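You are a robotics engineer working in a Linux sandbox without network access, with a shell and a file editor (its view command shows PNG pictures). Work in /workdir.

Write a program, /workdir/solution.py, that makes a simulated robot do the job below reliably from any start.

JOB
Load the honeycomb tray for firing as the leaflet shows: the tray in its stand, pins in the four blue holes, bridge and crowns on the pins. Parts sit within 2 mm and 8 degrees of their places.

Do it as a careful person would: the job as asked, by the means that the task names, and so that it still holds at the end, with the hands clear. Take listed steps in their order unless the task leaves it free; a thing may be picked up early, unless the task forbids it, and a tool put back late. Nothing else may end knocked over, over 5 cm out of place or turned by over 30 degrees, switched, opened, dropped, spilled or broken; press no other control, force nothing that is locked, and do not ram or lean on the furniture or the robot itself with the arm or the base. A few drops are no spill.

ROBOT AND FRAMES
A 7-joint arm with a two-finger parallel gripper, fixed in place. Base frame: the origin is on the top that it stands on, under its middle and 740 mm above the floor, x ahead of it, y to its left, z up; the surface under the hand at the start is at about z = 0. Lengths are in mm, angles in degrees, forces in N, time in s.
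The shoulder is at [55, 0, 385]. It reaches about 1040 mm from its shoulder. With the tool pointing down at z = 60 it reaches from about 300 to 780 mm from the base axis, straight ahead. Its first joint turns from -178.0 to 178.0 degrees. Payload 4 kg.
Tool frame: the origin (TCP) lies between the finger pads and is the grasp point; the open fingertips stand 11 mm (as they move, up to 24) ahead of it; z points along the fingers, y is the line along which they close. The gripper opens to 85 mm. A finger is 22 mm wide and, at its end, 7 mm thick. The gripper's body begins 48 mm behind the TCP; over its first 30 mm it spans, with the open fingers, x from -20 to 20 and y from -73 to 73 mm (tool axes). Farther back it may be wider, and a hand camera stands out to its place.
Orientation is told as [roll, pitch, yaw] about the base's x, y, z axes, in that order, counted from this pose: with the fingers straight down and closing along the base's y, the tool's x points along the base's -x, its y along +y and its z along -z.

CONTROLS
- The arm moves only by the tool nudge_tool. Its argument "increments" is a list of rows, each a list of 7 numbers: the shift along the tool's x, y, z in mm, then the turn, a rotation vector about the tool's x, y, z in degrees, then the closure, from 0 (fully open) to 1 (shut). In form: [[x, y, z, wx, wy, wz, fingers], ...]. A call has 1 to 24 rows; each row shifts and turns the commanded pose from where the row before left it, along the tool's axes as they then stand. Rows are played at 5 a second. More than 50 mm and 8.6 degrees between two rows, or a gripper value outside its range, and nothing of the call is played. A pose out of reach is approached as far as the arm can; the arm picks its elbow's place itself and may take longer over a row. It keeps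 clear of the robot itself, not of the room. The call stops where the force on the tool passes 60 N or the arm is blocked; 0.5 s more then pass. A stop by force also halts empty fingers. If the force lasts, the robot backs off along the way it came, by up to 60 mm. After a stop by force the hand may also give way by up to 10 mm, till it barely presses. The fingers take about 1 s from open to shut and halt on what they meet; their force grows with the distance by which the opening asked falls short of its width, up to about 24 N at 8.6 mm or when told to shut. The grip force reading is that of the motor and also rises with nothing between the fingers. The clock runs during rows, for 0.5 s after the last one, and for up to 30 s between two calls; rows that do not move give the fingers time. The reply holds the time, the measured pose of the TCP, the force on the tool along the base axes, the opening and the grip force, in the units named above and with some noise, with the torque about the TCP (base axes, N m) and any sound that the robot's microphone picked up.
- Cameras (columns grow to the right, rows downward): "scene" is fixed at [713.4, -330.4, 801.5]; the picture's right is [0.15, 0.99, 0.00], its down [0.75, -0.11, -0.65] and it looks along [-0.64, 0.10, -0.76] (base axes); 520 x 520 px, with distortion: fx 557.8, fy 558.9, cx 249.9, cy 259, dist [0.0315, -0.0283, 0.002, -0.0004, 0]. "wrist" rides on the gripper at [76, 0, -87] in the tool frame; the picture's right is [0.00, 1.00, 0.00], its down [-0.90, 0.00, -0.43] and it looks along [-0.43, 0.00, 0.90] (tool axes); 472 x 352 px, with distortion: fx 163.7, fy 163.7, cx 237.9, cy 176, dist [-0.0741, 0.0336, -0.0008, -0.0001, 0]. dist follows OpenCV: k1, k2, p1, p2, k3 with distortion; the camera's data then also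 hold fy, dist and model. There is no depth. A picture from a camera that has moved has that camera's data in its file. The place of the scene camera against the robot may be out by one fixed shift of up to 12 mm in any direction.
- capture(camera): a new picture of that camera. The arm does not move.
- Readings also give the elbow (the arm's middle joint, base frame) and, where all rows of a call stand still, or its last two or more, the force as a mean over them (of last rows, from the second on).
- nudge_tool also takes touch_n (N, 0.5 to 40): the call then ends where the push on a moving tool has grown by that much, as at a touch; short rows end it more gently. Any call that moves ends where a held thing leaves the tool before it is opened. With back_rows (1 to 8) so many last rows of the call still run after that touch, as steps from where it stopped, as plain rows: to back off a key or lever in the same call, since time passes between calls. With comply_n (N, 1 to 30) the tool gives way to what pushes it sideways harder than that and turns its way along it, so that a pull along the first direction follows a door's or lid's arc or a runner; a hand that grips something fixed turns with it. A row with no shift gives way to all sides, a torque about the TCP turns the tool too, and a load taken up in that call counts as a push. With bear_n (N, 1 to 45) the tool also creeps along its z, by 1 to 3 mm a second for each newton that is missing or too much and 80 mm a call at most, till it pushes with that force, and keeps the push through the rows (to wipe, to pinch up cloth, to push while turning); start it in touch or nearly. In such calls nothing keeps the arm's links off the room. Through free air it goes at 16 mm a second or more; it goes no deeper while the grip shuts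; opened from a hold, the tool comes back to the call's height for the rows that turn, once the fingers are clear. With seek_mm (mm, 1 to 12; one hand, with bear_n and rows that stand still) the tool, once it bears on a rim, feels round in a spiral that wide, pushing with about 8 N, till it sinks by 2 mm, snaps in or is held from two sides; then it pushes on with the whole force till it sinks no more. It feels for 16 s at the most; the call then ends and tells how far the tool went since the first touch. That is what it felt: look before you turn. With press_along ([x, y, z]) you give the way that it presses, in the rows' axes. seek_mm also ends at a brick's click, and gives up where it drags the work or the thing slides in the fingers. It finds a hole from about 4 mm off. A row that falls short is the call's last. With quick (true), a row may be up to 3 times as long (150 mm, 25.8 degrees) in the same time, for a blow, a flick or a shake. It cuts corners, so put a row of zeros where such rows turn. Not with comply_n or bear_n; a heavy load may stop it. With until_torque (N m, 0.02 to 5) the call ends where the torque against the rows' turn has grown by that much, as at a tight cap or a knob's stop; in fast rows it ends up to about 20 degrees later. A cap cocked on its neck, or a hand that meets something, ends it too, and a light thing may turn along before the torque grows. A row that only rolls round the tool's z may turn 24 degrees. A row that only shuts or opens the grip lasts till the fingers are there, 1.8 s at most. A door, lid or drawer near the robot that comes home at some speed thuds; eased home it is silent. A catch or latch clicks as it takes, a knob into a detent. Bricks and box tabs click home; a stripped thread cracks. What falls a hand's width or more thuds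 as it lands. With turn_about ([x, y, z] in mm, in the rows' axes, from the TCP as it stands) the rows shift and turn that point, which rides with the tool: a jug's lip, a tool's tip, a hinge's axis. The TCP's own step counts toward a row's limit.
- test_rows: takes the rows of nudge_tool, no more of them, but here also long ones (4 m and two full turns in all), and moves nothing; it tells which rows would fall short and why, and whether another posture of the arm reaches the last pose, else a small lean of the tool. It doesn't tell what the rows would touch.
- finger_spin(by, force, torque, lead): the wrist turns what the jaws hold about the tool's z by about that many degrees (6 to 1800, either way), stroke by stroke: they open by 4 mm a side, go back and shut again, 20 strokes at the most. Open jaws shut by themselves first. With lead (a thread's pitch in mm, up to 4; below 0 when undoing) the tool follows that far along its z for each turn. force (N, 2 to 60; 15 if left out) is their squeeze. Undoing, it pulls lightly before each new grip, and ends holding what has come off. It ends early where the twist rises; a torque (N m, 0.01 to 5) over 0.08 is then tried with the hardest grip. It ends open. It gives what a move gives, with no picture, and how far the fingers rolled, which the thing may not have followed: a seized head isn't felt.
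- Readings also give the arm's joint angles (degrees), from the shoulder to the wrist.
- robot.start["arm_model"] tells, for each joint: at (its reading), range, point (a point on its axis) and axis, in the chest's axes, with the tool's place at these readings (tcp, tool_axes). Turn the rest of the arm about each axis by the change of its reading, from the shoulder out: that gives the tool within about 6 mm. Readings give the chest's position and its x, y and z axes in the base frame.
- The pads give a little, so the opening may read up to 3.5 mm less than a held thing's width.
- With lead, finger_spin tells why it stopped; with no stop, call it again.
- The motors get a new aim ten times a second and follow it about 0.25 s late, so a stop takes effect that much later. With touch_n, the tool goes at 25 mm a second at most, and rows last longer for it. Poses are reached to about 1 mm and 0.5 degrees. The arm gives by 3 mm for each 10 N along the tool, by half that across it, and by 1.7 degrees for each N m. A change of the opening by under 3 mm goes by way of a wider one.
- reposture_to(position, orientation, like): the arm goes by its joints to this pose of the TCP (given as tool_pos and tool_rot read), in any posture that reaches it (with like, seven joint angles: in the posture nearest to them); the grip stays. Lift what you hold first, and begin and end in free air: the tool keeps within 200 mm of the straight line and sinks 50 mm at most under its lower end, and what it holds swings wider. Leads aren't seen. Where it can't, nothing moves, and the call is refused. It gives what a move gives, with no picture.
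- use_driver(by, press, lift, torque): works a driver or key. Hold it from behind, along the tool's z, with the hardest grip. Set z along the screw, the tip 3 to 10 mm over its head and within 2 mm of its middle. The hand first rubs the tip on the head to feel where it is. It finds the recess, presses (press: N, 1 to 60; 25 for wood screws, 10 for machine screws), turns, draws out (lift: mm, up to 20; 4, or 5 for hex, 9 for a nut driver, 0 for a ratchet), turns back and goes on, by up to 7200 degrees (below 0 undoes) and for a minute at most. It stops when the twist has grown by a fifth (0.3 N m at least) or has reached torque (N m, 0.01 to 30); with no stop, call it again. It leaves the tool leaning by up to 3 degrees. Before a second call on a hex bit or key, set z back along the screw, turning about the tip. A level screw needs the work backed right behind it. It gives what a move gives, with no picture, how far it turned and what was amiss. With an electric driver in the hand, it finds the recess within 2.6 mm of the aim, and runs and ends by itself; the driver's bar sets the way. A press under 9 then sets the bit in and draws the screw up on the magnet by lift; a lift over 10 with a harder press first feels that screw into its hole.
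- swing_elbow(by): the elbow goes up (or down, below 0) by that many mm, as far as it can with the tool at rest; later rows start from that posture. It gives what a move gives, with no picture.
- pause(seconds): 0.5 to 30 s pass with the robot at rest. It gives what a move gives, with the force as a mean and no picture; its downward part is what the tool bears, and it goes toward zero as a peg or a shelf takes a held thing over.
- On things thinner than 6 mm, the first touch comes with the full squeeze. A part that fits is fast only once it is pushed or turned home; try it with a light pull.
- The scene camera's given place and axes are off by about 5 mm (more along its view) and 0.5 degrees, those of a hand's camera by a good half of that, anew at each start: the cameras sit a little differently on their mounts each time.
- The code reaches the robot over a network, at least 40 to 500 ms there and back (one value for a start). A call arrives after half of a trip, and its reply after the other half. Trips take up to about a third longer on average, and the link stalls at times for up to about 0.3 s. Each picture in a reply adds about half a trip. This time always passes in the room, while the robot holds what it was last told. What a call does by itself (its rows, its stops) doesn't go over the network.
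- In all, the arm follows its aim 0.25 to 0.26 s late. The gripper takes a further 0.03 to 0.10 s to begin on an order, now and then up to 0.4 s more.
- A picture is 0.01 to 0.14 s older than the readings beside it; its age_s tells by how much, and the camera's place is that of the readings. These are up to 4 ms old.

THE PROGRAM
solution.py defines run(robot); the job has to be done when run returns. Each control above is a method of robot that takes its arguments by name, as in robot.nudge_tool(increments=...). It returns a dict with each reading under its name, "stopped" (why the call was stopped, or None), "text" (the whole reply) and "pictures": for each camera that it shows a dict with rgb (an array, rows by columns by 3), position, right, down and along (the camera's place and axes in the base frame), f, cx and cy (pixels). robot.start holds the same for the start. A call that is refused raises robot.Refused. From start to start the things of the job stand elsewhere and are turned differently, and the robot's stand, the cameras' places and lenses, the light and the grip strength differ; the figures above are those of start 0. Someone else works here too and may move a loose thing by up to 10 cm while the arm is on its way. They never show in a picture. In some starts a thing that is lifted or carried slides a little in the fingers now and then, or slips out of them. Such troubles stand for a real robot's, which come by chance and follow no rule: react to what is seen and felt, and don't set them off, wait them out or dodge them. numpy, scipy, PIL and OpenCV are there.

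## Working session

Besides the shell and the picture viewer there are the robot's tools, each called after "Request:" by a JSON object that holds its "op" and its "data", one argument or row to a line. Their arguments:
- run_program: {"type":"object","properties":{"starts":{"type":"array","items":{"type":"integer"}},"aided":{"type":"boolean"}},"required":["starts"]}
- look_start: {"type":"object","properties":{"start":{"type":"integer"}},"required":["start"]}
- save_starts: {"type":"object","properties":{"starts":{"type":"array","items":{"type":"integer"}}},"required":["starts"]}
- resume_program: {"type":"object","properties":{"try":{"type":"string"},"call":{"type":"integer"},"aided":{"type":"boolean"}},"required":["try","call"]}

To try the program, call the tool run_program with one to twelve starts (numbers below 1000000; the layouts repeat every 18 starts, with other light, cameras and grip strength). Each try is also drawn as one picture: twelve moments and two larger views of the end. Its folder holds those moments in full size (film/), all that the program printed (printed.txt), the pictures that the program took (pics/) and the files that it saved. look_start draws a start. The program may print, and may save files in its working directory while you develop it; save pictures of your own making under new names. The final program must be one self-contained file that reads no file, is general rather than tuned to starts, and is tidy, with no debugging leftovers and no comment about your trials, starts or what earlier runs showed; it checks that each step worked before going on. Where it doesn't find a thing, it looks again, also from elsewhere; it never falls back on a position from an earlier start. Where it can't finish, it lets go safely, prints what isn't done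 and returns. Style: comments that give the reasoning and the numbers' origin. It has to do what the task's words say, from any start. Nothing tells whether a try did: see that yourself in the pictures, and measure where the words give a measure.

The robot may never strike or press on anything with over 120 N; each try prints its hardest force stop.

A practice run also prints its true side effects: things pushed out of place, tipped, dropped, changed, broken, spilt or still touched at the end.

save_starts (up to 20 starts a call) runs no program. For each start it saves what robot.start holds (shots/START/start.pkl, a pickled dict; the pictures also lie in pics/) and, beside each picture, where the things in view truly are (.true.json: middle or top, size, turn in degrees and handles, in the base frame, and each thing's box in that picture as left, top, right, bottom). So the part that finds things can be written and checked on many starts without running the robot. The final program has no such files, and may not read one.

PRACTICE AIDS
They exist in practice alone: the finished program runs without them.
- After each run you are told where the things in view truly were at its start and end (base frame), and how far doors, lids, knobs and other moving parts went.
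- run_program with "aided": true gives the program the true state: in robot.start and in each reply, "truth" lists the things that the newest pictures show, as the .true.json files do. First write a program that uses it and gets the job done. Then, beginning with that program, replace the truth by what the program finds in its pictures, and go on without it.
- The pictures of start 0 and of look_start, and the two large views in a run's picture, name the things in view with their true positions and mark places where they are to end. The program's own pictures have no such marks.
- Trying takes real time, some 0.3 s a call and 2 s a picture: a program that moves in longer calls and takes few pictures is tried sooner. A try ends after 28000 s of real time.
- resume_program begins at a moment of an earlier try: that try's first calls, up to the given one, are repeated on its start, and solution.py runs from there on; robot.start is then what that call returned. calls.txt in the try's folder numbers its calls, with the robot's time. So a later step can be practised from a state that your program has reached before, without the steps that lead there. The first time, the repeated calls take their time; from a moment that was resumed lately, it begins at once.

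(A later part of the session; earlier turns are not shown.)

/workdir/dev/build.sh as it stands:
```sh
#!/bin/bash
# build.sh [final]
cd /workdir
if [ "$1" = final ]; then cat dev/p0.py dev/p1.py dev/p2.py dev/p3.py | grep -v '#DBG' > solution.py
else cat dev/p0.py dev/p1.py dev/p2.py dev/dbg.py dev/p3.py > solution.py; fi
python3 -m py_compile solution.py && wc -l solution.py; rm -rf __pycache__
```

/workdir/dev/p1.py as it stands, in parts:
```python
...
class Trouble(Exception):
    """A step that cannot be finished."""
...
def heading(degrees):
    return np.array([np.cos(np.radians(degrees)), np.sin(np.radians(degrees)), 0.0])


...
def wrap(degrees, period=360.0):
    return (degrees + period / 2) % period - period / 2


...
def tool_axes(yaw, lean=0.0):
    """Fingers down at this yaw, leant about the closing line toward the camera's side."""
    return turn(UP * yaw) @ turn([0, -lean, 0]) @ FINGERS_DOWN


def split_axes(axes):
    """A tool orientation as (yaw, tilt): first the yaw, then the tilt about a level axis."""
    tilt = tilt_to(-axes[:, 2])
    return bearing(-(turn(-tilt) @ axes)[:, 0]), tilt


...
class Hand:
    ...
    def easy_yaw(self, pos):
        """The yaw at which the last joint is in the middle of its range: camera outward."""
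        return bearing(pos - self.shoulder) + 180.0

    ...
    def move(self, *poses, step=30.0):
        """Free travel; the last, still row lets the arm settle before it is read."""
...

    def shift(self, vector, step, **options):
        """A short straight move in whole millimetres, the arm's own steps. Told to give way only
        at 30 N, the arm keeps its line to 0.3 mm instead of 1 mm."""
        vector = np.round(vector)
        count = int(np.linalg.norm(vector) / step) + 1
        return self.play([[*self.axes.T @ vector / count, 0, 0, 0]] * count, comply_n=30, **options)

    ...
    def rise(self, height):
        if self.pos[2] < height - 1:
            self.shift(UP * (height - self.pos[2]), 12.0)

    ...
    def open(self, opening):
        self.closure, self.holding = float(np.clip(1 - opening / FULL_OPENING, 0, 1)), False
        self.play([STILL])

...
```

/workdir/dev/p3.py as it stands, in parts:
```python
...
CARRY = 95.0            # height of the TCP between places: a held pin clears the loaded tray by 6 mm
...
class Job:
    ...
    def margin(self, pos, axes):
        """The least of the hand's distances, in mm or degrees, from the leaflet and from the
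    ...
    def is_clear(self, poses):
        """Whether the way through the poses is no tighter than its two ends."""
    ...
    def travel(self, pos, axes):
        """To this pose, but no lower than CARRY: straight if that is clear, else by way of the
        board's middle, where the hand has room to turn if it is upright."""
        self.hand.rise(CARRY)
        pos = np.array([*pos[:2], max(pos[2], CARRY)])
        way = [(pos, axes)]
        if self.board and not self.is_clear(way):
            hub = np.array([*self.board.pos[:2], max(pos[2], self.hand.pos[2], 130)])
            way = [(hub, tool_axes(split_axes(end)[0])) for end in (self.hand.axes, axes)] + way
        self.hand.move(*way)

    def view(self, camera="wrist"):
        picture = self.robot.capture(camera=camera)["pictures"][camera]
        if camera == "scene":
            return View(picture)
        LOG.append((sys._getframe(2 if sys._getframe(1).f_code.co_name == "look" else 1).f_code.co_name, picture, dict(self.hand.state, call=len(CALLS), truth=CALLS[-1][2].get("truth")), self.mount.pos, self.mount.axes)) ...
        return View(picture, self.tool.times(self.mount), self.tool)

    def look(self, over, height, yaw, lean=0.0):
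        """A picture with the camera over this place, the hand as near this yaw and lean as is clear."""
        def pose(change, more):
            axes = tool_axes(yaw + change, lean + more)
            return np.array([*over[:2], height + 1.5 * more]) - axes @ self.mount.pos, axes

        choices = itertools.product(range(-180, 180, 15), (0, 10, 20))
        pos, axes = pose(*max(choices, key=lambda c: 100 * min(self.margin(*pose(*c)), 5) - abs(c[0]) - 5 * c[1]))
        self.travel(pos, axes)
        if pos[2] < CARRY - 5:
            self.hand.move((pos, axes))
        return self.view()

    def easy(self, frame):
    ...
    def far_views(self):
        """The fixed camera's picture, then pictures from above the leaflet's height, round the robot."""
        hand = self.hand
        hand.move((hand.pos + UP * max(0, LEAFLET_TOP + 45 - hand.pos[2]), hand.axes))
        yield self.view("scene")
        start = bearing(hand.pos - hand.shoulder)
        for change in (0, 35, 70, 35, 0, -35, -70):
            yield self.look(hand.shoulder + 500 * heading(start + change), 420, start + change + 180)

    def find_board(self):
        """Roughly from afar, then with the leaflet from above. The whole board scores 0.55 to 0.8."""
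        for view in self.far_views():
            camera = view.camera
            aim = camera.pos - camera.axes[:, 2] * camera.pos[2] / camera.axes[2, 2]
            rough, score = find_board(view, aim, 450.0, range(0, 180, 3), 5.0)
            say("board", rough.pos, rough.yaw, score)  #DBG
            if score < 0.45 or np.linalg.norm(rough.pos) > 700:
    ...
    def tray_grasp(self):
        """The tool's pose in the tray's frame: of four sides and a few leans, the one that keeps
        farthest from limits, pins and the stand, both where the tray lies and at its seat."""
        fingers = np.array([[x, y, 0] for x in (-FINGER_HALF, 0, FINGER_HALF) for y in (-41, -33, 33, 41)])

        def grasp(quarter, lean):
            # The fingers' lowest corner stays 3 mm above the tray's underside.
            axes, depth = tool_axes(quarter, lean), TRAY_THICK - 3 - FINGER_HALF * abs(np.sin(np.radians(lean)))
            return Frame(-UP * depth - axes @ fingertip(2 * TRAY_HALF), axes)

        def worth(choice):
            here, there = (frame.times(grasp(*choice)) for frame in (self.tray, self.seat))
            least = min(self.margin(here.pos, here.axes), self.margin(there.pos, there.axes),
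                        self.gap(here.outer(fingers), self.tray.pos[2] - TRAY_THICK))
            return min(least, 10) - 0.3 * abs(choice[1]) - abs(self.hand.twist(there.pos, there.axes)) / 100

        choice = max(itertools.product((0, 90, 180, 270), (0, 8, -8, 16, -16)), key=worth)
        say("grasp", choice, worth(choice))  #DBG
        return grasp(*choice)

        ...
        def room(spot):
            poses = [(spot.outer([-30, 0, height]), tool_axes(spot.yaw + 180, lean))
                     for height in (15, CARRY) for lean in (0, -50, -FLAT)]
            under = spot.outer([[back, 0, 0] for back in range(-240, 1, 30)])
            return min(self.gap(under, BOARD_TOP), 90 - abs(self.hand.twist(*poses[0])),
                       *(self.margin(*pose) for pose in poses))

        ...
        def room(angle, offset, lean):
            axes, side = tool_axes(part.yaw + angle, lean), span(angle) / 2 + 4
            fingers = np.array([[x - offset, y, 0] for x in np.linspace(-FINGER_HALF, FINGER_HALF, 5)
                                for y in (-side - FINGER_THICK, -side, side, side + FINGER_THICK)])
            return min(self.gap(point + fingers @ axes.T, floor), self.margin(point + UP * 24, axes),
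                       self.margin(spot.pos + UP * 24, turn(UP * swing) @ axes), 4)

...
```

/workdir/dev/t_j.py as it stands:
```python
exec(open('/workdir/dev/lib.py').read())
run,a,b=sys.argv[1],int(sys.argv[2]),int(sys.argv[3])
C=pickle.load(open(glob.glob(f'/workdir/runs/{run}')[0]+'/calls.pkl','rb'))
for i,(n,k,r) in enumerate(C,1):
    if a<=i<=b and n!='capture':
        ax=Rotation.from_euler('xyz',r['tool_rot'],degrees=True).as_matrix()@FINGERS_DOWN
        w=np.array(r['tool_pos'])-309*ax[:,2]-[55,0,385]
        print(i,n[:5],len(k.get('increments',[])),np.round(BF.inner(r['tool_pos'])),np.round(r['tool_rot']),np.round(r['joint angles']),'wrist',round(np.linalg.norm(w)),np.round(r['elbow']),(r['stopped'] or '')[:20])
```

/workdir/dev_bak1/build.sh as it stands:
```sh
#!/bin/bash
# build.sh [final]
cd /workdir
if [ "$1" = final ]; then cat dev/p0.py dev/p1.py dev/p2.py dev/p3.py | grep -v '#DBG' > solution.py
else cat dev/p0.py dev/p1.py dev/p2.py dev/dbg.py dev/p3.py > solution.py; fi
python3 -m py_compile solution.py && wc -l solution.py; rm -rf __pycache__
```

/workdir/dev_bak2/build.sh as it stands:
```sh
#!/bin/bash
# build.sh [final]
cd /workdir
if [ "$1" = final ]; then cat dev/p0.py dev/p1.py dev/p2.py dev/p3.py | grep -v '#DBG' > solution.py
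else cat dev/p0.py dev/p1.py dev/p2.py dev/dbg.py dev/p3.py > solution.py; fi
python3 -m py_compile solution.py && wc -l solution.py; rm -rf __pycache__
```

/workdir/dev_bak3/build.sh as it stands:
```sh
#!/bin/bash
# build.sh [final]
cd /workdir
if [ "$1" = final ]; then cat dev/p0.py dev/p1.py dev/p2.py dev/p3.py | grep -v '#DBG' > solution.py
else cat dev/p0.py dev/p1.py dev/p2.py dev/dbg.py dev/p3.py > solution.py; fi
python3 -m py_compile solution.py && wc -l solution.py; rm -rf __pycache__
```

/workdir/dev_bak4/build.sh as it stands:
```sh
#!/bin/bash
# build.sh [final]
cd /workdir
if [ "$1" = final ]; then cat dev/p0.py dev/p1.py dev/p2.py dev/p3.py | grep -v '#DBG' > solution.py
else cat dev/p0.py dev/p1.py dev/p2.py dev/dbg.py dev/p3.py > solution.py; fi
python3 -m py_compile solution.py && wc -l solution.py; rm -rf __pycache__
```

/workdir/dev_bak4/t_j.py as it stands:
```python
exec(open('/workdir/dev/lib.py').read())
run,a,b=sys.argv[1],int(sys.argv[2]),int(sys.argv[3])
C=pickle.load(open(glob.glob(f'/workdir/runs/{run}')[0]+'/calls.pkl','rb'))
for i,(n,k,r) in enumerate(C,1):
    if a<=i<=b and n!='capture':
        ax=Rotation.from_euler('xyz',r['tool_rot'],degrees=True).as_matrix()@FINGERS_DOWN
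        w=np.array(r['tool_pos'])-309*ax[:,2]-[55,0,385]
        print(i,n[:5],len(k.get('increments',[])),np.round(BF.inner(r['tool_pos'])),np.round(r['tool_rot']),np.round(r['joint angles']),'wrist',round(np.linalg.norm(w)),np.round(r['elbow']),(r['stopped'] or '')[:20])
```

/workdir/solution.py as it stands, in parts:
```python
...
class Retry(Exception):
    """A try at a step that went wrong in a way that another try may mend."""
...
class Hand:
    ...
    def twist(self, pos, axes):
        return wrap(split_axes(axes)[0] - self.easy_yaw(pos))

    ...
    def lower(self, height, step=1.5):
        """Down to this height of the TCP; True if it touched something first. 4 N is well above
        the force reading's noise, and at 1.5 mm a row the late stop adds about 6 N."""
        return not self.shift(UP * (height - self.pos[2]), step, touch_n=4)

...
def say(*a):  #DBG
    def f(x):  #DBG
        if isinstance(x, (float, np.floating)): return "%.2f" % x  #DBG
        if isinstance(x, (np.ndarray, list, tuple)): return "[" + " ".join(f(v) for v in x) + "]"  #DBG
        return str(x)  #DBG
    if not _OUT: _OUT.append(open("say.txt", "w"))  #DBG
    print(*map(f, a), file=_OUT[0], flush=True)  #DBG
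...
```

```bash
cd /workdir; cut -c1-170 runs/027_start76/say.txt | grep -v "^board\|^leaflet\|pocket \|^holders" | head -60
```

```text
tray? wrist [203.50 -202.77 16.00] 0.73
   mount [1] [76.70 0.33 -87.30] [0.00 -0.00 -0.00] tray [197.00 -200.34 12.72] -11.40 [-0.91 -0.27 0.00]
   mount [2] [73.76 0.59 -85.91] [-0.15 -0.04 -0.00] tray [199.00 -197.49 10.69] -11.52 [0.25 -0.38 0.00]
   mount [3] [73.74 0.04 -86.07] [-0.16 0.14 -0.01] tray [198.91 -197.45 11.00] -11.43 [0.41 -0.11 0.00]
   mount [4] [73.83 0.16 -88.05] [-0.19 0.10 -0.02] tray [198.92 -197.45 13.03] -11.43 [-0.10 -0.20 0.00]
seated? None 0.22
   elbow [-114.80 50.90 -43.50 119.40 63.10 36.90 71.30] [-82.20 -291.70 654.60]
  ! 20  out of reach, approached as far as the arm can: row 1
   elbow [-96.40 42.20 -15.50 120.10 30.00 21.20 101.40] [22.80 -277.50 697.20]
grasp [0 -8] 7.30
   elbow [-19.50 44.60 41.50 140.20 -67.90 24.60 -71.30] [337.90 -105.60 680.10]
  ! 30  out of reach, approached as far as the arm can: row 1
   elbow [-31.80 39.90 23.40 139.80 -49.20 13.20 -91.60] [288.30 -147.30 704.40]
   mount [5] [74.13 0.19 -87.85] [-0.27 0.11 -0.06] tray [198.93 -197.47 12.90] -11.38 [0.04 -0.02 0.00]
RETRY the tray is not between the fingers [200.40 -198.80 23.90] [47.94 -126.29 23.90]
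   mount [5 1] [74.13 0.19 -87.85] [-0.27 0.11 -0.06] tray [150.52 -146.74 12.81] -11.89 [-0.10 -0.07 0.00]
   mount [5 2] [74.13 0.28 -87.84] [-0.27 0.09 -0.09] tray [150.41 -146.72 12.55] -11.77 [-0.16 0.08 0.00]
   mount [5 3] [74.19 0.33 -87.88] [-0.29 0.07 -0.09] tray [150.52 -146.76 12.66] -11.79 [-0.08 0.01 0.00]
   mount [5 4] [74.25 0.31 -88.07] [-0.30 0.07 -0.08] tray [150.50 -146.75 12.90] -11.79 [-0.24 -0.14 0.00]
seated? [119.55 -127.51 -22.10] 0.28
grasp [270 -16] -20.75
  ! 52  out of reach, approached as far as the arm can: row 8 (row 8: the arm would meet the robot's body; short by 4.0 mm and 1.0 degrees)
   mount [5 5] [74.09 0.39 -87.96] [-0.24 0.04 -0.07] tray [150.53 -146.77 12.83] -11.86 [-0.32 -0.24 0.00]
  ! 54  out of reach, approached as far as the arm can: row 1 (row 1: the arm would meet the robot's body; short by 2.0 mm and 0.0 degrees)
  ! 55  out of reach, approached as far as the arm can: row 1 (row 1: the arm would meet the robot's body; short by 1.0 mm and 0.0 degrees)
  ! 56  out of reach, approached as far as the arm can: row 1 (row 1: the arm would meet the robot's body; short by 2.0 mm and 1.0 degrees)
  ! 57  out of reach, approached as far as the arm can: row 1 (row 1: the arm would meet the robot's body; short by 2.0 mm and 1.0 degrees)
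  ! 58  out of reach, approached as far as the arm can: row 1 (row 1: the arm would meet the robot's body; short by 1.0 mm and 0.0 degrees)
tray gripped 55.60 40.60 [-0.27 -1.31 0.90] [-0.30 0.20 0.50]
in hand [2.74 0.03 13.90] [2.71 0.13 13.59]
tray down [0.24 -0.15 2.04] [-0.70 1.20 0.00]
   elbow [-106.10 43.20 -43.20 133.00 -112.60 -30.60 112.20] [-22.30 -272.80 695.50]
  ! 77  out of reach, approached as far as the arm can: row 1
   elbow [-87.00 35.20 -15.80 133.70 -142.60 -15.20 142.30] [65.90 -240.30 730.90]
   mount [5 5 1] [74.09 0.39 -87.96] [-0.24 0.04 -0.07] tray [145.37 -321.77 35.34] 134.88 [-1.31 0.19 0.00]
  ! 79  out of reach, approached as far as the arm can: row 10 (row 10: joint 7 at its end (1 is at the shoulder); short by 3.0 mm and 3.0 degrees)
RETRY the arm fell short of its goal [96.90 -331.40 101.70] [27.37 40.66 101.70]
   elbow [-121.20 89.50 -97.30 132.80 -95.30 -95.00 93.20] [-171.40 -353.10 398.30]
  ! 82  out of reach, approached as far as the arm can: row 1
   elbow [-88.00 35.00 -17.20 133.80 -141.00 -15.60 141.00] [65.20 -239.40 728.50]
   mount [5 5 2] [74.09 0.40 -87.96] [-0.24 0.04 -0.07] tray [145.27 -321.76 35.09] 134.84 [-0.52 0.46 0.00]
  ! 84  out of reach, approached as far as the arm can: row 10 (row 10: joint 7 at its end (1 is at the shoulder); short by 3.0 mm and 3.0 degrees)
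RETRY the arm fell short of its goal [97.20 -333.80 103.00] [25.46 42.14 103.00]
   elbow [-121.20 89.10 -96.90 133.30 -95.30 -94.50 92.40] [-168.80 -355.30 398.00]
  ! 87  out of reach, approached as far as the arm can: row 1
   elbow [-86.40 34.90 -15.00 134.40 -143.10 -14.40 142.70] [69.90 -241.50 729.90]
   mount [5 5 3] [74.09 0.40 -87.96] [-0.24 0.03 -0.07] tray [145.30 -321.80 35.13] 134.82 [-0.32 0.30 0.00]
  ! 89  out of reach, approached as far as the arm can: row 10 (row 10: joint 7 at its end (1 is at the shoulder); short by 3.0 mm and 3.0 degrees)
RETRY the arm fell short of its goal [95.20 -332.50 101.90] [27.79 42.64 101.90]
   elbow [-121.10 88.80 -96.40 133.00 -95.10 -94.10 92.50] [-165.30 -353.00 396.90]
  ! 92  out of reach, approached as far as the arm can: row 1
   elbow [-92.90 36.60 -24.20 133.80 -128.80 -18.50 128.10] [42.90 -244.90 723.60]
   mount [5 5 4] [74.09 0.40 -87.95] [-0.24 0.03 -0.07] tray [145.27 -321.76 35.14] 134.79 [-0.25 0.21 0.00]
  ! 94  out of reach, approached as far as the arm can: row 10 (row 10: joint 7 at its end (1 is at the shoulder); short by 3.0 mm and 3.0 degrees)
RETRY the arm fell short of its goal [98.00 -333.10 102.30] [25.39 41.08 102.30]
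   elbow [-121.60 87.10 -95.20 133.40 -95.30 -92.00 92.90] [-171.90 -352.70 413.80]
  ! 97  out of reach, approached as far as the arm can: row 1
   elbow [-90.40 35.50 -20.40 134.30 -133.40 -16.60 133.30] [54.00 -246.50 728.30]
   mount [5 5 5] [74.09 0.40 -87.95] [-0.24 0.04 -0.07] tray [145.33 -321.75 35.08] 134.81 [-0.23 0.26 0.00]
  ! 99  out of reach, approached as far as the arm can: row 10 (row 10: joint 7 at its end (1 is at the shoulder); short by 2.0 mm and 3.0 degrees)
```

```bash
cd /workdir; python3 dev/t_j.py 027_start76 22 92 | cut -c1-190
```

```text
22 nudge 6 [125.  70.  99.] [   0.   -0. -150.] [-106.   37.   -6.  137.   32.    7.   99.] wrist 287 [ -12. -243.  721.] 
24 nudge 12 [-36.  -4.  94.] [ -0.  -0. 135.] [-67.  40.   7. 123. -15.  18.  42.] wrist 366 [ 159. -253.  704.] 
26 nudge 3 [-96.  -3.  98.] [ -0.  -0. 135.] [-62.  43.   9. 113. -15.  26.  37.] wrist 421 [ 191. -256.  691.] 
28 nudge 1 [-96.  -3.  98.] [ -0.  -0. 135.] [-62.  43.   9. 113. -15.  26.  37.] wrist 420 [ 191. -256.  691.] 
29 nudge 21 [  47. -126.   94.] [  0.   8. -12.] [-20.  45.  42. 140. -68.  25. -71.] wrist 279 [ 338. -106.  680.] 
30 swing 0 [  48. -127.   94.] [  0.   8. -12.] [-32.  40.  23. 140. -49.  13. -92.] wrist 279 [ 288. -147.  704.] 
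32 nudge 15 [  48. -126.   38.] [  0.   8. -12.] [-48.  50.   1. 139. -55.  -4. -88.] wrist 282 [ 269. -242.  653.] 
33 nudge 10 [  48. -126.   24.] [  0.   8. -12.] [-51.  53.  -3. 138. -54.  -8. -89.] wrist 284 [ 268. -268.  640.] 
35 nudge 1 [  48. -126.   24.] [  0.   8. -12.] [-51.  53.  -3. 138. -54.  -8. -89.] wrist 284 [ 268. -268.  640.] 
36 nudge 6 [  47. -127.   95.] [  0.   8. -12.] [-31.  40.  25. 140. -50.  14. -90.] wrist 279 [ 288. -147.  706.] 
37 nudge 10 [  18. -193.  115.] [ 0.  0. 50.] [-33.  33.   9. 140. -30.   9. -60.] wrist 278 [ 253. -132.  737.] 
39 nudge 14 [  46. -129.   97.] [ -0.   0. -45.] [-59.  37.  -7. 144. -72.  -4. -99.] wrist 249 [ 186. -221.  718.] 
41 nudge 2 [  47. -120.   97.] [  0.  -0. -50.] [ -64.   38.  -10.  144.  -72.   -6. -102.] wrist 248 [ 166. -233.  719.] 
43 nudge 24 [ 113. -128.  112.] [  0. -25. 125.] [-61.  41.  -6. 132.   8.  32.  -7.] wrist 314 [ 187. -244.  704.] 
44 nudge 1 [ 113. -128.  112.] [  0. -25. 125.] [-61.  41.  -6. 132.   8.  32.  -7.] wrist 314 [ 187. -244.  704.] 
46 nudge 6 [69. -2. 99.] [ -0.   0. 135.] [-85.  37.  -3. 139.  24.   4.  14.] wrist 275 [  79. -252.  722.] 
48 nudge 13 [-0. 74. 93.] [   0.    0. -135.] [-108.   47.  -33.  120.   54.   30.   80.] wrist 377 [ -42. -283.  677.] 
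50 nudge 1 [ 0. 74. 93.] [   0.    0. -135.] [-108.   47.  -33.  120.   54.   30.   80.] wrist 377 [ -42. -283.  677.] 
51 nudge 1 [-0. 74. 96.] [   0.    0. -135.] [-108.   47.  -33.  120.   53.   30.   80.] wrist 377 [ -40. -287.  674.] 
52 nudge 9 [ 116. -120.   95.] [   0.   15. -102.] [-100.   48.  -37.  144.   65.   20.   82.] wrist 246 [   1. -300.  670.] 
54 nudge 2 [ 116. -122.   95.] [  -0.   16. -102.] [-100.   48.  -38.  143.   64.   21.   83.] wrist 248 [  -5. -303.  669.] 
55 nudge 2 [ 116. -122.   95.] [  -0.   16. -102.] [-100.   48.  -38.  143.   64.   21.   83.] wrist 248 [  -1. -305.  668.] 
56 nudge 2 [ 116. -122.   95.] [  -0.   16. -102.] [-100.   48.  -38.  143.   64.   21.   83.] wrist 248 [  -1. -305.  668.] 
57 nudge 2 [ 116. -122.   95.] [  -0.   16. -102.] [-100.   48.  -38.  143.   64.   21.   83.] wrist 248 [  -1. -305.  668.] 
58 nudge 15 [ 116. -122.   93.] [  -0.   16. -102.] [-100.   48.  -37.  143.   64.   21.   83.] wrist 248 [   0. -306.  669.] 
59 nudge 24 [ 117. -123.   57.] [  -0.   16. -102.] [-88.  52. -20. 144.  84.   8.  66.] wrist 250 [  62. -328.  647.] 
60 nudge 22 [ 116. -122.   25.] [  -0.   16. -102.] [-93.  61. -26. 142. 108.  17.  44.] wrist 256 [  34. -363.  594.] 
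62 nudge 1 [ 116. -122.   26.] [   0.   16. -102.] [-94.  61. -26. 142. 108.  17.  44.] wrist 254 [  28. -367.  592.] 
63 nudge 4 [ 116. -122.   38.] [   0.   16. -102.] [-92.  57. -24. 143. 104.  13.  48.] wrist 252 [  41. -350.  617.] 
64 nudge 3 [ 116. -123.   70.] [   0.   16. -102.] [-93.  50. -26. 144.  75.  12.  76.] wrist 247 [  42. -320.  655.] 
65 nudge 24 [ 19. -25.  70.] [12. 11. 90.] [-73.  48. -22. 138. -78. -33.  44.] wrist 282 [ 143. -302.  666.] 
66 nudge 7 [ 1. -7. 69.] [ 1. 17. 45.] [-77.  49. -25. 134. -83. -35.   8.] wrist 303 [ 127. -310.  660.] 
68 nudge 4 [ 1. -7. 55.] [ 1. 17. 45.] [-77.  52. -24. 134. -79. -36.   5.] wrist 305 [ 128. -326.  647.] 
69 nudge 2 [-0. -6. 55.] [ 2. 16. 45.] [-77.  51. -23. 132. -84. -34.  10.] wrist 313 [ 130. -320.  650.] 
70 nudge 2 [-0. -8. 54.] [ 1. 16. 45.] [-77.  52. -24. 134. -79. -34.   6.] wrist 305 [ 128. -322.  651.] 
71 nudge 2 [ 0. -6. 55.] [ 1. 16. 45.] [-78.  51. -23. 133. -80. -34.   8.] wrist 308 [ 123. -318.  651.] 
72 nudge 2 [-1. -6. 55.] [ 2. 16. 45.] [-77.  51. -23. 132. -83. -33.  10.] wrist 312 [ 130. -318.  652.] 
73 nudge 9 [-1. -7. 49.] [ 2. 16. 45.] [-77.  52. -23. 132. -81. -34.   8.] wrist 313 [ 130. -322.  645.] stopped in row 7: th
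74 nudge 1 [-1. -7. 49.] [ 2. 16. 45.] [-77.  52. -23. 132. -81. -34.   8.] wrist 313 [ 129. -325.  645.] 
75 nudge 4 [-1. -7. 96.] [ 2. 16. 45.] [-78.  43. -24. 133. -96. -32.  22.] wrist 310 [ 118. -284.  692.] 
76 nudge 10 [ 29. -17. 117.] [  0.  -0. 105.] [-106.   43.  -43.  133. -113.  -31.  112.] wrist 305 [ -22. -273.  696.] 
77 swing 0 [ 29. -17. 118.] [  0.  -0. 105.] [ -87.   35.  -16.  134. -143.  -15.  142.] wrist 304 [  66. -240.  731.] 
79 nudge 15 [ 27.  41. 102.] [  0.   0. 173.] [-129.   95.  -98.  127.  -90.  -99.  175.] wrist 334 [-212. -317.  354.] 
80 nudge 1 [ 27.  41. 102.] [  0.   0. 173.] [-129.   95.  -98.  127.  -90.  -99.  175.] wrist 334 [-212. -321.  354.] 
81 nudge 11 [ 29. -18. 119.] [  0.   0. 105.] [-121.   90.  -97.  133.  -95.  -95.   93.] wrist 303 [-171. -353.  398.] 
82 swing 0 [ 28. -18. 120.] [  0.   0. 105.] [ -88.   35.  -17.  134. -141.  -16.  141.] wrist 304 [  65. -239.  728.] 
84 nudge 15 [ 25.  42. 103.] [ -0.   0. 173.] [-127.  100. -103.  126.  -90. -107.  175.] wrist 339 [-203. -321.  318.] 
85 nudge 1 [ 26.  42. 103.] [ -0.   0. 173.] [-127.  100. -103.  126.  -90. -106.  175.] wrist 338 [-204. -325.  315.] 
86 nudge 11 [ 31. -19. 119.] [  0.   0. 105.] [-121.   89.  -97.  133.  -95.  -94.   92.] wrist 301 [-169. -355.  398.] 
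87 swing 0 [ 31. -19. 118.] [  0.   0. 105.] [ -86.   35.  -15.  134. -143.  -14.  143.] wrist 301 [  70. -242.  730.] 
89 nudge 15 [ 28.  43. 102.] [ -0.   0. 173.] [-128.  100. -103.  126.  -90. -106.  176.] wrist 337 [-207. -320.  315.] 
90 nudge 1 [ 28.  42. 102.] [ -0.   0. 173.] [-128.  100. -103.  127.  -90. -106.  176.] wrist 337 [-204. -319.  319.] 
91 nudge 11 [ 29. -18. 118.] [  0.   0. 105.] [-121.   89.  -96.  133.  -95.  -94.   92.] wrist 302 [-165. -353.  397.] 
92 swing 0 [ 29. -18. 118.] [  0.   0. 105.] [ -93.   37.  -24.  134. -129.  -18.  128.] wrist 302 [  43. -245.  724.] 
```

```bash
cd /workdir; grep -h "^grasp" runs/0[12]*/say.txt | awk '{print $3}' | sort | uniq -c; python3 - <<'E'
p=open('dev/p1.py').read()
old='''    def shift(self, vector, step, **options):'''
new='''    def is_contorted(self):
        """Close to the robot the wrist goes through its straight position and may come out turned
        over, which leaves the last joint no room. An upright hand needs joints 3 and 5 within 70."""
        angles = self.state["joint angles"]
        return -self.axes[2, 2] > 0.8 and max(abs(angles[2]), abs(angles[4])) > 80

    def straighten(self, pos):
        """Goes by the joints to an upright hand at this place, with the elbow up and no joint twisted."""
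        yaw = self.easy_yaw(pos)
        with contextlib.suppress(self.robot.Refused):
            self.state = self.robot.reposture_to(position=pos.tolist(), orientation=[0.0, 0.0, wrap(yaw)],
                                                 like=[wrap(yaw + 180), 30.0, 0.0, 120.0, 0.0, 30.0, 0.0])
        say("   straighten", self.state["joint angles"], self.state["elbow"], self.pos - pos)  #DBG

    def shift(self, vector, step, **options):'''
p=p.replace(old,new)
open('dev/p1.py','w').write(p)
p=open('dev/p3.py').read()
old=p[p.index('        self.hand.rise(CARRY)\n        pos = np.array([*pos[:2], max(pos[2], CARRY)])'):p.index('    def view(self')]
new='''        hand = self.hand
        hand.rise(CARRY)
        if self.board and not hand.holding and hand.is_contorted():
            # A move by the joints may sink by 50 mm and swing the hand about, so it is made up high.
            hand.rise(2 * CARRY)
            hand.straighten(np.array([*self.board.pos[:2], 2.5 * CARRY]))
        pos = np.array([*pos[:2], max(pos[2], CARRY)])
        way = [(pos, axes)]
        if self.board and not self.is_clear(way):
            hub = np.array([*self.board.pos[:2], max(pos[2], hand.pos[2], 130)])
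            way = [(hub, tool_axes(split_axes(end)[0])) for end in (hand.axes, axes)] + way
        hand.move(*way)

'''
p=p.replace(old,new)
old=p[p.index('    def look(self'):p.index('        self.travel(pos, axes)\n        if pos[2] < CARRY - 5')]
new='''    def look(self, over, height, yaw, lean=0.0):
        """A picture with the camera over this place, the hand as near this yaw and lean as is clear.
        As a last resort, close to the robot, the camera stands farther out."""
        def pose(change, more, out):
            axes = tool_axes(yaw + change, lean + more)
            eye = np.array([*over[:2], height + 1.5 * more]) - out * heading(self.hand.easy_yaw(over))
            return eye - axes @ self.mount.pos, axes

        def worth(choice):
            return 100 * min(self.margin(*pose(*choice)), 5) - abs(choice[0]) - 5 * choice[1] - 10 * choice[2]

        pos, axes = pose(*max(itertools.product(range(-180, 180, 15), (0, 10, 20), (0, 40, 80, 120)), key=worth))
'''
p=p.replace(old,new)
p=p.replace("itertools.product((0, 90, 180, 270), (0, 8, -8, 16, -16))","itertools.product((0, 90, 180, 270), range(-32, 25, 8))")
open('dev/p3.py','w').write(p)
E
cat > dev/x_lean.py <<'E'


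# practice experiment: force a lean for the tray's grasp, and stop after the tray
_product = itertools.product
_tg = Job.tray_grasp
def tg(self):
    lean = int(np.random.default_rng().choice(__LEANS__))
    itertools.product = lambda a, b: _product(a, [lean])
    try: return _tg(self)
    finally: itertools.product = _product
Job.tray_grasp = tg
def lp(self, hole): raise Trouble("experiment over")
Job.load_pin = lp
E
bash dev/build.sh; sed "s/__LEANS__/[24]/" dev/x_lean.py >> solution.py
```

```text
      1 -16]
     12 -8]
     88 0]
1457 solution.py
```

Request:
{"op": "run_program", "data": {
  "starts": [76,54,61],
  "aided": true
}}

```text
start 76: the program ran to its end; ended at 128 s after 73 calls; force stops 0; side effects: none; picture: runs/028_start76/film.png
truly, at the start (base frame, mm): honeycomb tray middle [199.0, -198.0, 7.0], turned -11.0 degrees; firing pin middle [226.0, -452.0, 20.0], turned -45.0 degrees; firing pin middle [204.0, -430.0, 20.0], turned -45.0 degrees; firing pin middle [181.0, -407.0, 20.0], turned -45.0 degrees; unglazed crown middle [57.0, -283.0, 19.0], turned 135.0 degrees; unglazed crown middle [29.0, -254.0, 19.0], turned 135.0 degrees; porcelain bridge middle [85.0, -226.0, 19.0], turned 135.0 degrees; leaflet middle [-48.0, -476.0, 133.0], turned 147.0 degrees; steel tray stand middle [145.0, -322.0, 16.0], turned 135.0 degrees; firing board middle [145.0, -322.0, 10.0], turned 135.0 degrees
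truly, at the end (base frame, mm): honeycomb tray middle [145.0, -321.0, 29.0], turned 135.0 degrees; firing pin middle [226.0, -452.0, 20.0], turned -45.0 degrees; firing pin middle [204.0, -430.0, 20.0], turned -45.0 degrees; firing pin middle [181.0, -407.0, 20.0], turned -45.0 degrees; unglazed crown middle [57.0, -283.0, 19.0], turned 135.0 degrees; unglazed crown middle [29.0, -254.0, 19.0], turned 135.0 degrees; porcelain bridge middle [85.0, -226.0, 19.0], turned 135.0 degrees; steel tray stand middle [145.0, -322.0, 16.0], turned 135.0 degrees; firing board middle [145.0, -322.0, 10.0], turned 135.0 degrees; leaflet middle [-48.0, -476.0, 133.0], turned 147.0 degrees
Stopped: experiment over. Not in place: pin, pin, pin, pin, bridge, crown, crown.

start 54: the program ran to its end; ended at 125 s after 69 calls; force stops 0; side effects: none; picture: runs/028_start54/film.png
truly, at the start (base frame, mm): honeycomb tray middle [226.0, -206.0, 7.0], turned -5.0 degrees; firing pin middle [226.0, -452.0, 20.0], turned -45.0 degrees; firing pin middle [204.0, -430.0, 20.0], turned -45.0 degrees; firing pin middle [181.0, -407.0, 20.0], turned -45.0 degrees; firing pin middle [249.0, -475.0, 20.0], turned -45.0 degrees; unglazed crown middle [57.0, -283.0, 19.0], turned 135.0 degrees; unglazed crown middle [29.0, -254.0, 19.0], turned 135.0 degrees; porcelain bridge middle [85.0, -226.0, 19.0], turned 135.0 degrees; leaflet middle [-29.0, -507.0, 133.0], turned 133.0 degrees; steel tray stand middle [145.0, -322.0, 16.0], turned 135.0 degrees; firing board middle [145.0, -322.0, 10.0], turned 135.0 degrees
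truly, at the end (base frame, mm): honeycomb tray middle [145.0, -321.0, 29.0], turned 135.0 degrees; firing pin middle [226.0, -452.0, 20.0], turned -45.0 degrees; firing pin middle [204.0, -430.0, 20.0], turned -45.0 degrees; firing pin middle [181.0, -407.0, 20.0], turned -45.0 degrees; firing pin middle [249.0, -475.0, 20.0], turned -45.0 degrees; unglazed crown middle [57.0, -283.0, 19.0], turned 135.0 degrees; unglazed crown middle [29.0, -254.0, 19.0], turned 135.0 degrees; porcelain bridge middle [85.0, -226.0, 19.0], turned 135.0 degrees; steel tray stand middle [145.0, -322.0, 16.0], turned 135.0 degrees; firing board middle [145.0, -322.0, 10.0], turned 135.0 degrees; leaflet middle [-29.0, -507.0, 133.0], turned 133.0 degrees
Stopped: experiment over. Not in place: pin, pin, pin, pin, bridge, crown, crown.

start 61: the program ran to its end; ended at 126 s after 69 calls; force stops 0; side effects: none; picture: runs/028_start61/film.png
truly, at the start (base frame, mm): honeycomb tray middle [243.0, -238.0, 7.0], turned -140.0 degrees; firing pin middle [226.0, -452.0, 20.0], turned -45.0 degrees; firing pin middle [204.0, -430.0, 20.0], turned -45.0 degrees; firing pin middle [181.0, -407.0, 20.0], turned -45.0 degrees; firing pin middle [249.0, -475.0, 20.0], turned -45.0 degrees; unglazed crown middle [57.0, -283.0, 19.0], turned 135.0 degrees; unglazed crown middle [29.0, -254.0, 19.0], turned 135.0 degrees; porcelain bridge middle [85.0, -226.0, 19.0], turned 135.0 degrees; leaflet middle [-47.0, -490.0, 133.0], turned 125.0 degrees
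truly, at the end (base frame, mm): honeycomb tray middle [145.0, -322.0, 29.0], turned 135.0 degrees; firing pin middle [226.0, -452.0, 20.0], turned -45.0 degrees; firing pin middle [204.0, -430.0, 20.0], turned -45.0 degrees; firing pin middle [181.0, -407.0, 20.0], turned -45.0 degrees; firing pin middle [249.0, -475.0, 20.0], turned -45.0 degrees; unglazed crown middle [57.0, -283.0, 19.0], turned 135.0 degrees; unglazed crown middle [29.0, -254.0, 19.0], turned 135.0 degrees; porcelain bridge middle [85.0, -226.0, 19.0], turned 135.0 degrees; steel tray stand middle [145.0, -322.0, 16.0], turned 135.0 degrees; firing board middle [145.0, -322.0, 10.0], turned 135.0 degrees; leaflet middle [-47.0, -490.0, 133.0], turned 125.0 degrees
Stopped: experiment over. Not in place: pin, pin, pin, pin, bridge, crown, crown.
```

```bash
cd /workdir; for s in 76 54 61; do echo == $s; cut -c1-150 runs/028_start$s/say.txt | grep -v "^board\|^leaflet\|pocket \|^holders\|mount"; done; python3 dev/t_j.py 028_start76 1 73 | awk '{print}' | cut -c1-125 | sed -n '1,44p'
```

```text
== 76
tray? wrist [203.50 -202.77 16.00] 0.69
seated? None 0.30
   elbow [-115.20 51.10 -43.70 119.30 63.10 37.00 71.60] [-85.00 -291.30 654.30]
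  ! 20  out of reach, approached as far as the arm can: row 1
   elbow [-96.80 42.40 -15.70 120.00 30.30 21.20 101.40] [22.40 -279.60 699.00]
grasp [90 24] 1.61
tray gripped 56.00 39.40 [0.18 0.04 0.52] [0.60 -1.00 0.50]
in hand [-2.56 0.36 14.83] [-2.39 0.03 14.79]
tray down [-0.64 0.00 1.61] [0.50 -0.50 1.20]
seated? [0.39 -0.34 0.17] 0.24
inspect [0.00 0.00 0.00 0.00] [-0.08 0.00 0.00] -0.05 0.08
== 54
tray? wrist [233.28 -202.84 16.00] 0.65
seated? None 0.29
   elbow [-113.70 48.70 -40.50 119.70 59.00 34.60 75.40] [-70.80 -286.00 666.30]
  ! 19  out of reach, approached as far as the arm can: row 1
   elbow [-96.40 41.30 -14.70 120.30 27.20 21.50 104.70] [20.60 -272.90 704.90]
grasp [90 24] 1.61
tray gripped 55.90 43.90 [-0.26 -0.68 0.01] [-0.30 0.50 0.00]
in hand [-3.28 0.29 14.76] [-3.22 0.26 14.78]
tray down [0.35 0.03 2.45] [0.40 0.00 0.80]
seated? [-0.00 -0.56 0.18] 0.17
inspect [0.00 0.00 0.00 0.00] [0.18 0.01 0.00] -0.07 0.08
== 61
tray? wrist [241.63 -243.33 16.00] 0.70
seated? None 0.17
   elbow [-112.40 49.20 -40.10 119.50 59.90 34.30 73.70] [-64.10 -289.50 659.20]
  ! 19  out of reach, approached as far as the arm can: row 1
   elbow [-95.30 41.90 -14.50 120.20 28.00 21.00 103.00] [26.70 -278.10 697.10]
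grasp [0 24] 2.51
tray gripped 55.90 30.90 [0.18 -0.43 0.09] [1.00 0.20 0.50]
in hand [-2.44 -0.33 14.39] [-2.18 -0.38 17.05]
tray down [0.20 0.51 0.34] [-0.70 0.80 1.10]
seated? [-0.16 -0.26 -0.30] 0.14
inspect [0.00 0.00 0.00 0.00] [0.10 0.01 0.00] 0.01 0.08
1 nudge 3 [-119.  178.  321.] [0. 0. 0.] [-78.  34.  12.  75.  -7.  71. -89.] wrist 588 [ 102. -235.  733.] 
3 nudge 20 [-34.  -3. 321.] [  0.   0. 135.] [-89.  14. -21. 108.   6.  59.  21.] wrist 438 [  56. -103.  792.] 
5 nudge 2 [-28.  -2. 323.] [  0.   0. 135.] [-90.  13. -21. 109.   6.  59.  22.] wrist 435 [ 57. -97. 794.] 
7 nudge 13 [   8. -197.  119.] [ 0. -0. 50.] [-39.  33.   1. 137.  -5.  10. -86.] wrist 289 [ 232. -150.  739.] 
9 nudge 24 [ 27. -60. 101.] [   0.    0. -134.] [-90.  41. -29. 137.  74.  19.  40.] wrist 284 [  58. -272.  705.] 
10 nudge 3 [ 29. -50.  98.] [   0.    0. -120.] [-93.  42. -32. 137.  76.  21.  54.] wrist 286 [  37. -281.  698.] 
12 nudge 24 [  13. -155.   98.] [-0.  0. 62.] [-48.  37.  -0. 139.   3.   4. -73.] wrist 278 [ 222. -190.  720.] 
13 nudge 8 [   8. -187.   99.] [-0.  0. 10.] [ -39.   37.    3.  138.  -18.    5. -110.] wrist 285 [ 255. -161.  722.] 
15 nudge 17 [  43. -126.  112.] [ -0. -25. 125.] [-73.  47. -25. 119.  23.  46. -24.] wrist 382 [ 146. -290.  676.] 
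17 nudge 6 [70. -4. 98.] [  0.   0. 135.] [-88.  37.  -8. 139.  52.   6. -15.] wrist 274 [  64. -256.  720.] 
19 nudge 13 [ 1. 76. 96.] [   0.    0. -135.] [-115.   51.  -44.  119.   63.   37.   72.] wrist 377 [ -85. -291.  654.] 
20 swing 0 [ 1. 76. 95.] [   0.    0. -135.] [-97.  42. -16. 120.  30.  21. 101.] wrist 377 [  22. -280.  699.] 
22 nudge 6 [126.  71. 101.] [   0.    0. -150.] [-106.   37.   -7.  136.   32.    8.   99.] wrist 288 [ -16. -242.  722.] 
24 nudge 12 [-36.  -4.  94.] [  0.  -0. 135.] [-67.  40.   7. 123. -15.  18.  41.] wrist 366 [ 162. -252.  705.] 
26 nudge 3 [-97.  -4.  98.] [  0.  -0. 135.] [-62.  43.  10. 112. -15.  26.  37.] wrist 422 [ 194. -255.  690.] 
28 nudge 1 [-96.  -4.  98.] [  0.  -0. 135.] [-62.  43.   9. 112. -15.  26.  37.] wrist 422 [ 192. -258.  692.] 
29 nudge 10 [  47. -119.   92.] [ -0. -23.  78.] [-62.  45.  14. 127. -37.  36.   6.] wrist 344 [ 196. -265.  684.] 
31 nudge 2 [  45. -120.   92.] [ -0. -24.  79.] [-61.  45.  14. 126. -36.  37.   6.] wrist 349 [ 198. -263.  681.] 
32 nudge 2 [  46. -120.   92.] [ -0. -24.  78.] [-62.  45.  14. 127. -37.  37.   6.] wrist 347 [ 194. -262.  685.] 
33 nudge 14 [  46. -120.   39.] [ -0. -24.  78.] [-65.  53.   9. 126. -42.  29.  11.] wrist 352 [ 196. -308.  636.] 
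34 nudge 10 [  46. -120.   25.] [ -0. -24.  78.] [-66.  56.   7. 125. -43.  27.  12.] wrist 356 [ 197. -319.  622.] 
36 nudge 1 [  46. -120.   26.] [ -0. -24.  78.] [-66.  56.   7. 125. -43.  27.  12.] wrist 355 [ 197. -321.  623.] 
37 nudge 4 [  46. -120.   37.] [ -0. -24.  78.] [-65.  54.   8. 126. -42.  29.  12.] wrist 353 [ 199. -309.  631.] 
38 nudge 3 [  46. -120.   70.] [ -0. -24.  78.] [-63.  48.  12. 126. -39.  33.   8.] wrist 348 [ 199. -285.  666.] 
39 nudge 23 [ 1. -9. 69.] [  -0.  -24. -135.] [-27.  53.  34. 137.  24.  -6.  69.] wrist 297 [ 359. -158.  633.] 
41 nudge 2 [ 0. -9. 69.] [   0.  -24. -135.] [-26.  53.  35. 137.  24.  -8.  69.] wrist 293 [ 361. -158.  635.] 
42 nudge 4 [ 0. -8. 55.] [   0.  -24. -135.] [-27.  56.  34. 137.  24. -10.  69.] wrist 295 [ 372. -162.  615.] 
43 nudge 2 [-0. -9. 56.] [  -1.  -24. -135.] [-26.  56.  34. 136.  24.  -8.  68.] wrist 301 [ 370. -163.  618.] 
44 nudge 2 [ 0. -8. 56.] [   0.  -24. -135.] [-27.  56.  34. 137.  24.  -9.  69.] wrist 297 [ 366. -165.  618.] 
45 nudge 9 [ 0. -8. 49.] [   0.  -24. -135.] [-27.  57.  34. 136.  24. -10.  68.] wrist 298 [ 371. -168.  610.] stopped in ro
46 nudge 1 [ 0. -8. 49.] [   0.  -24. -135.] [-27.  57.  34. 136.  24. -10.  68.] wrist 298 [ 371. -168.  610.] 
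47 nudge 4 [ 1. -8. 95.] [   0.  -24. -135.] [-27.  47.  34. 138.  27.  -2.  70.] wrist 292 [ 334. -149.  667.] 
48 nudge 18 [ 29. -18. 117.] [  0.   0. 104.] [-69.  34.   9. 135. -22.  13.  22.] wrist 302 [ 137. -222.  734.] 
50 nudge 15 [26. 69. 98.] [  -0.   -0. -155.] [-95.  40. -11. 124.  24.  18.  89.] wrist 355 [  34. -271.  709.] 
52 nudge 24 [-39. -42.  97.] [-0.  0. 27.] [-46.  42.  29. 126. -52.  24. -36.] wrist 352 [ 253. -207.  695.] 
53 nudge 4 [-48. -57.  98.] [-0.  0.  5.] [-39.  44.  35. 126. -57.  28. -56.] wrist 355 [ 285. -190.  685.] 
55 nudge 15 [ -6.   2. 111.] [  0. -25. 105.] [-64.  49.  18. 102. -14.  56.  14.] wrist 472 [ 197. -291.  658.] 
57 nudge 1 [ -6.   2. 111.] [  0. -25. 105.] [-64.  49.  18. 102. -14.  56.  14.] wrist 472 [ 197. -291.  658.] 
58 nudge 8 [ 71.  19. 108.] [  0.   0. 150.] [-86.  35.  -0. 137.  -2.   8.  58.] wrist 286 [  74. -241.  725.] 
60 nudge 1 [ 71.  19. 108.] [  0.   0. 150.] [-86.  35.  -0. 137.  -2.   8.  58.] wrist 287 [  74. -241.  725.] 
61 nudge 5 [-28.  -4. 106.] [  0.  -0. 135.] [-68.  38.   6. 124. -12.  18.  39.] wrist 360 [ 156. -241.  716.] 
63 nudge 1 [-28.  -3. 106.] [  0.  -0. 135.] [-68.  38.   6. 124. -12.  18.  39.] wrist 360 [ 156. -241.  716.] 
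64 nudge 10 [141.  65. 106.] [   0.    0. -165.] [-107.   36.   -5.  139.   27.    6.   91.] wrist 275 [ -18. -235.  727.] 
66 nudge 1 [141.  65. 106.] [   0.   -0. -165.] [-107.   36.   -5.  139.   27.    6.   90.] wrist 275 [ -18. -235.  727.] 
```

```bash
cd /workdir; cat > dev/x_near.py <<'E'


# practice experiment: lay the tray close to the robot first, and stop after the tray
_product, _tg, _ct = itertools.product, Job.tray_grasp, Job.carry_tray
FIRST, RNG = [True], np.random.default_rng()
def tg(self):
    if FIRST[0]: itertools.product = lambda a, b: _product(a, [24])
    try: return _tg(self)
    finally: itertools.product = _product
def ct(self, goal):
    if not FIRST[0]: return _ct(self, goal)
    FIRST[0] = False
    hand = self.hand
    dist, way = RNG.uniform(155, 200), RNG.uniform(-58, -15)
    pos = hand.shoulder + dist * heading(way); pos[2] = 80
    limit = 20 + (dist - 155)
    axes = tool_axes(way + 180 + RNG.uniform(-limit, limit), 24)
    say("NEAR", dist, way, hand.twist(pos, axes), hand.room(pos, axes))
    hand.move((pos, axes), step=20.0)
    hand.lower(0, 4.0)
    raise Retry("laid near")
Job.tray_grasp, Job.carry_tray = tg, ct
def lp(self, hole): raise Trouble("experiment over")
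Job.load_pin = lp
E
bash dev/build.sh; cat dev/x_near.py >> solution.py
```

```text
1457 solution.py
```

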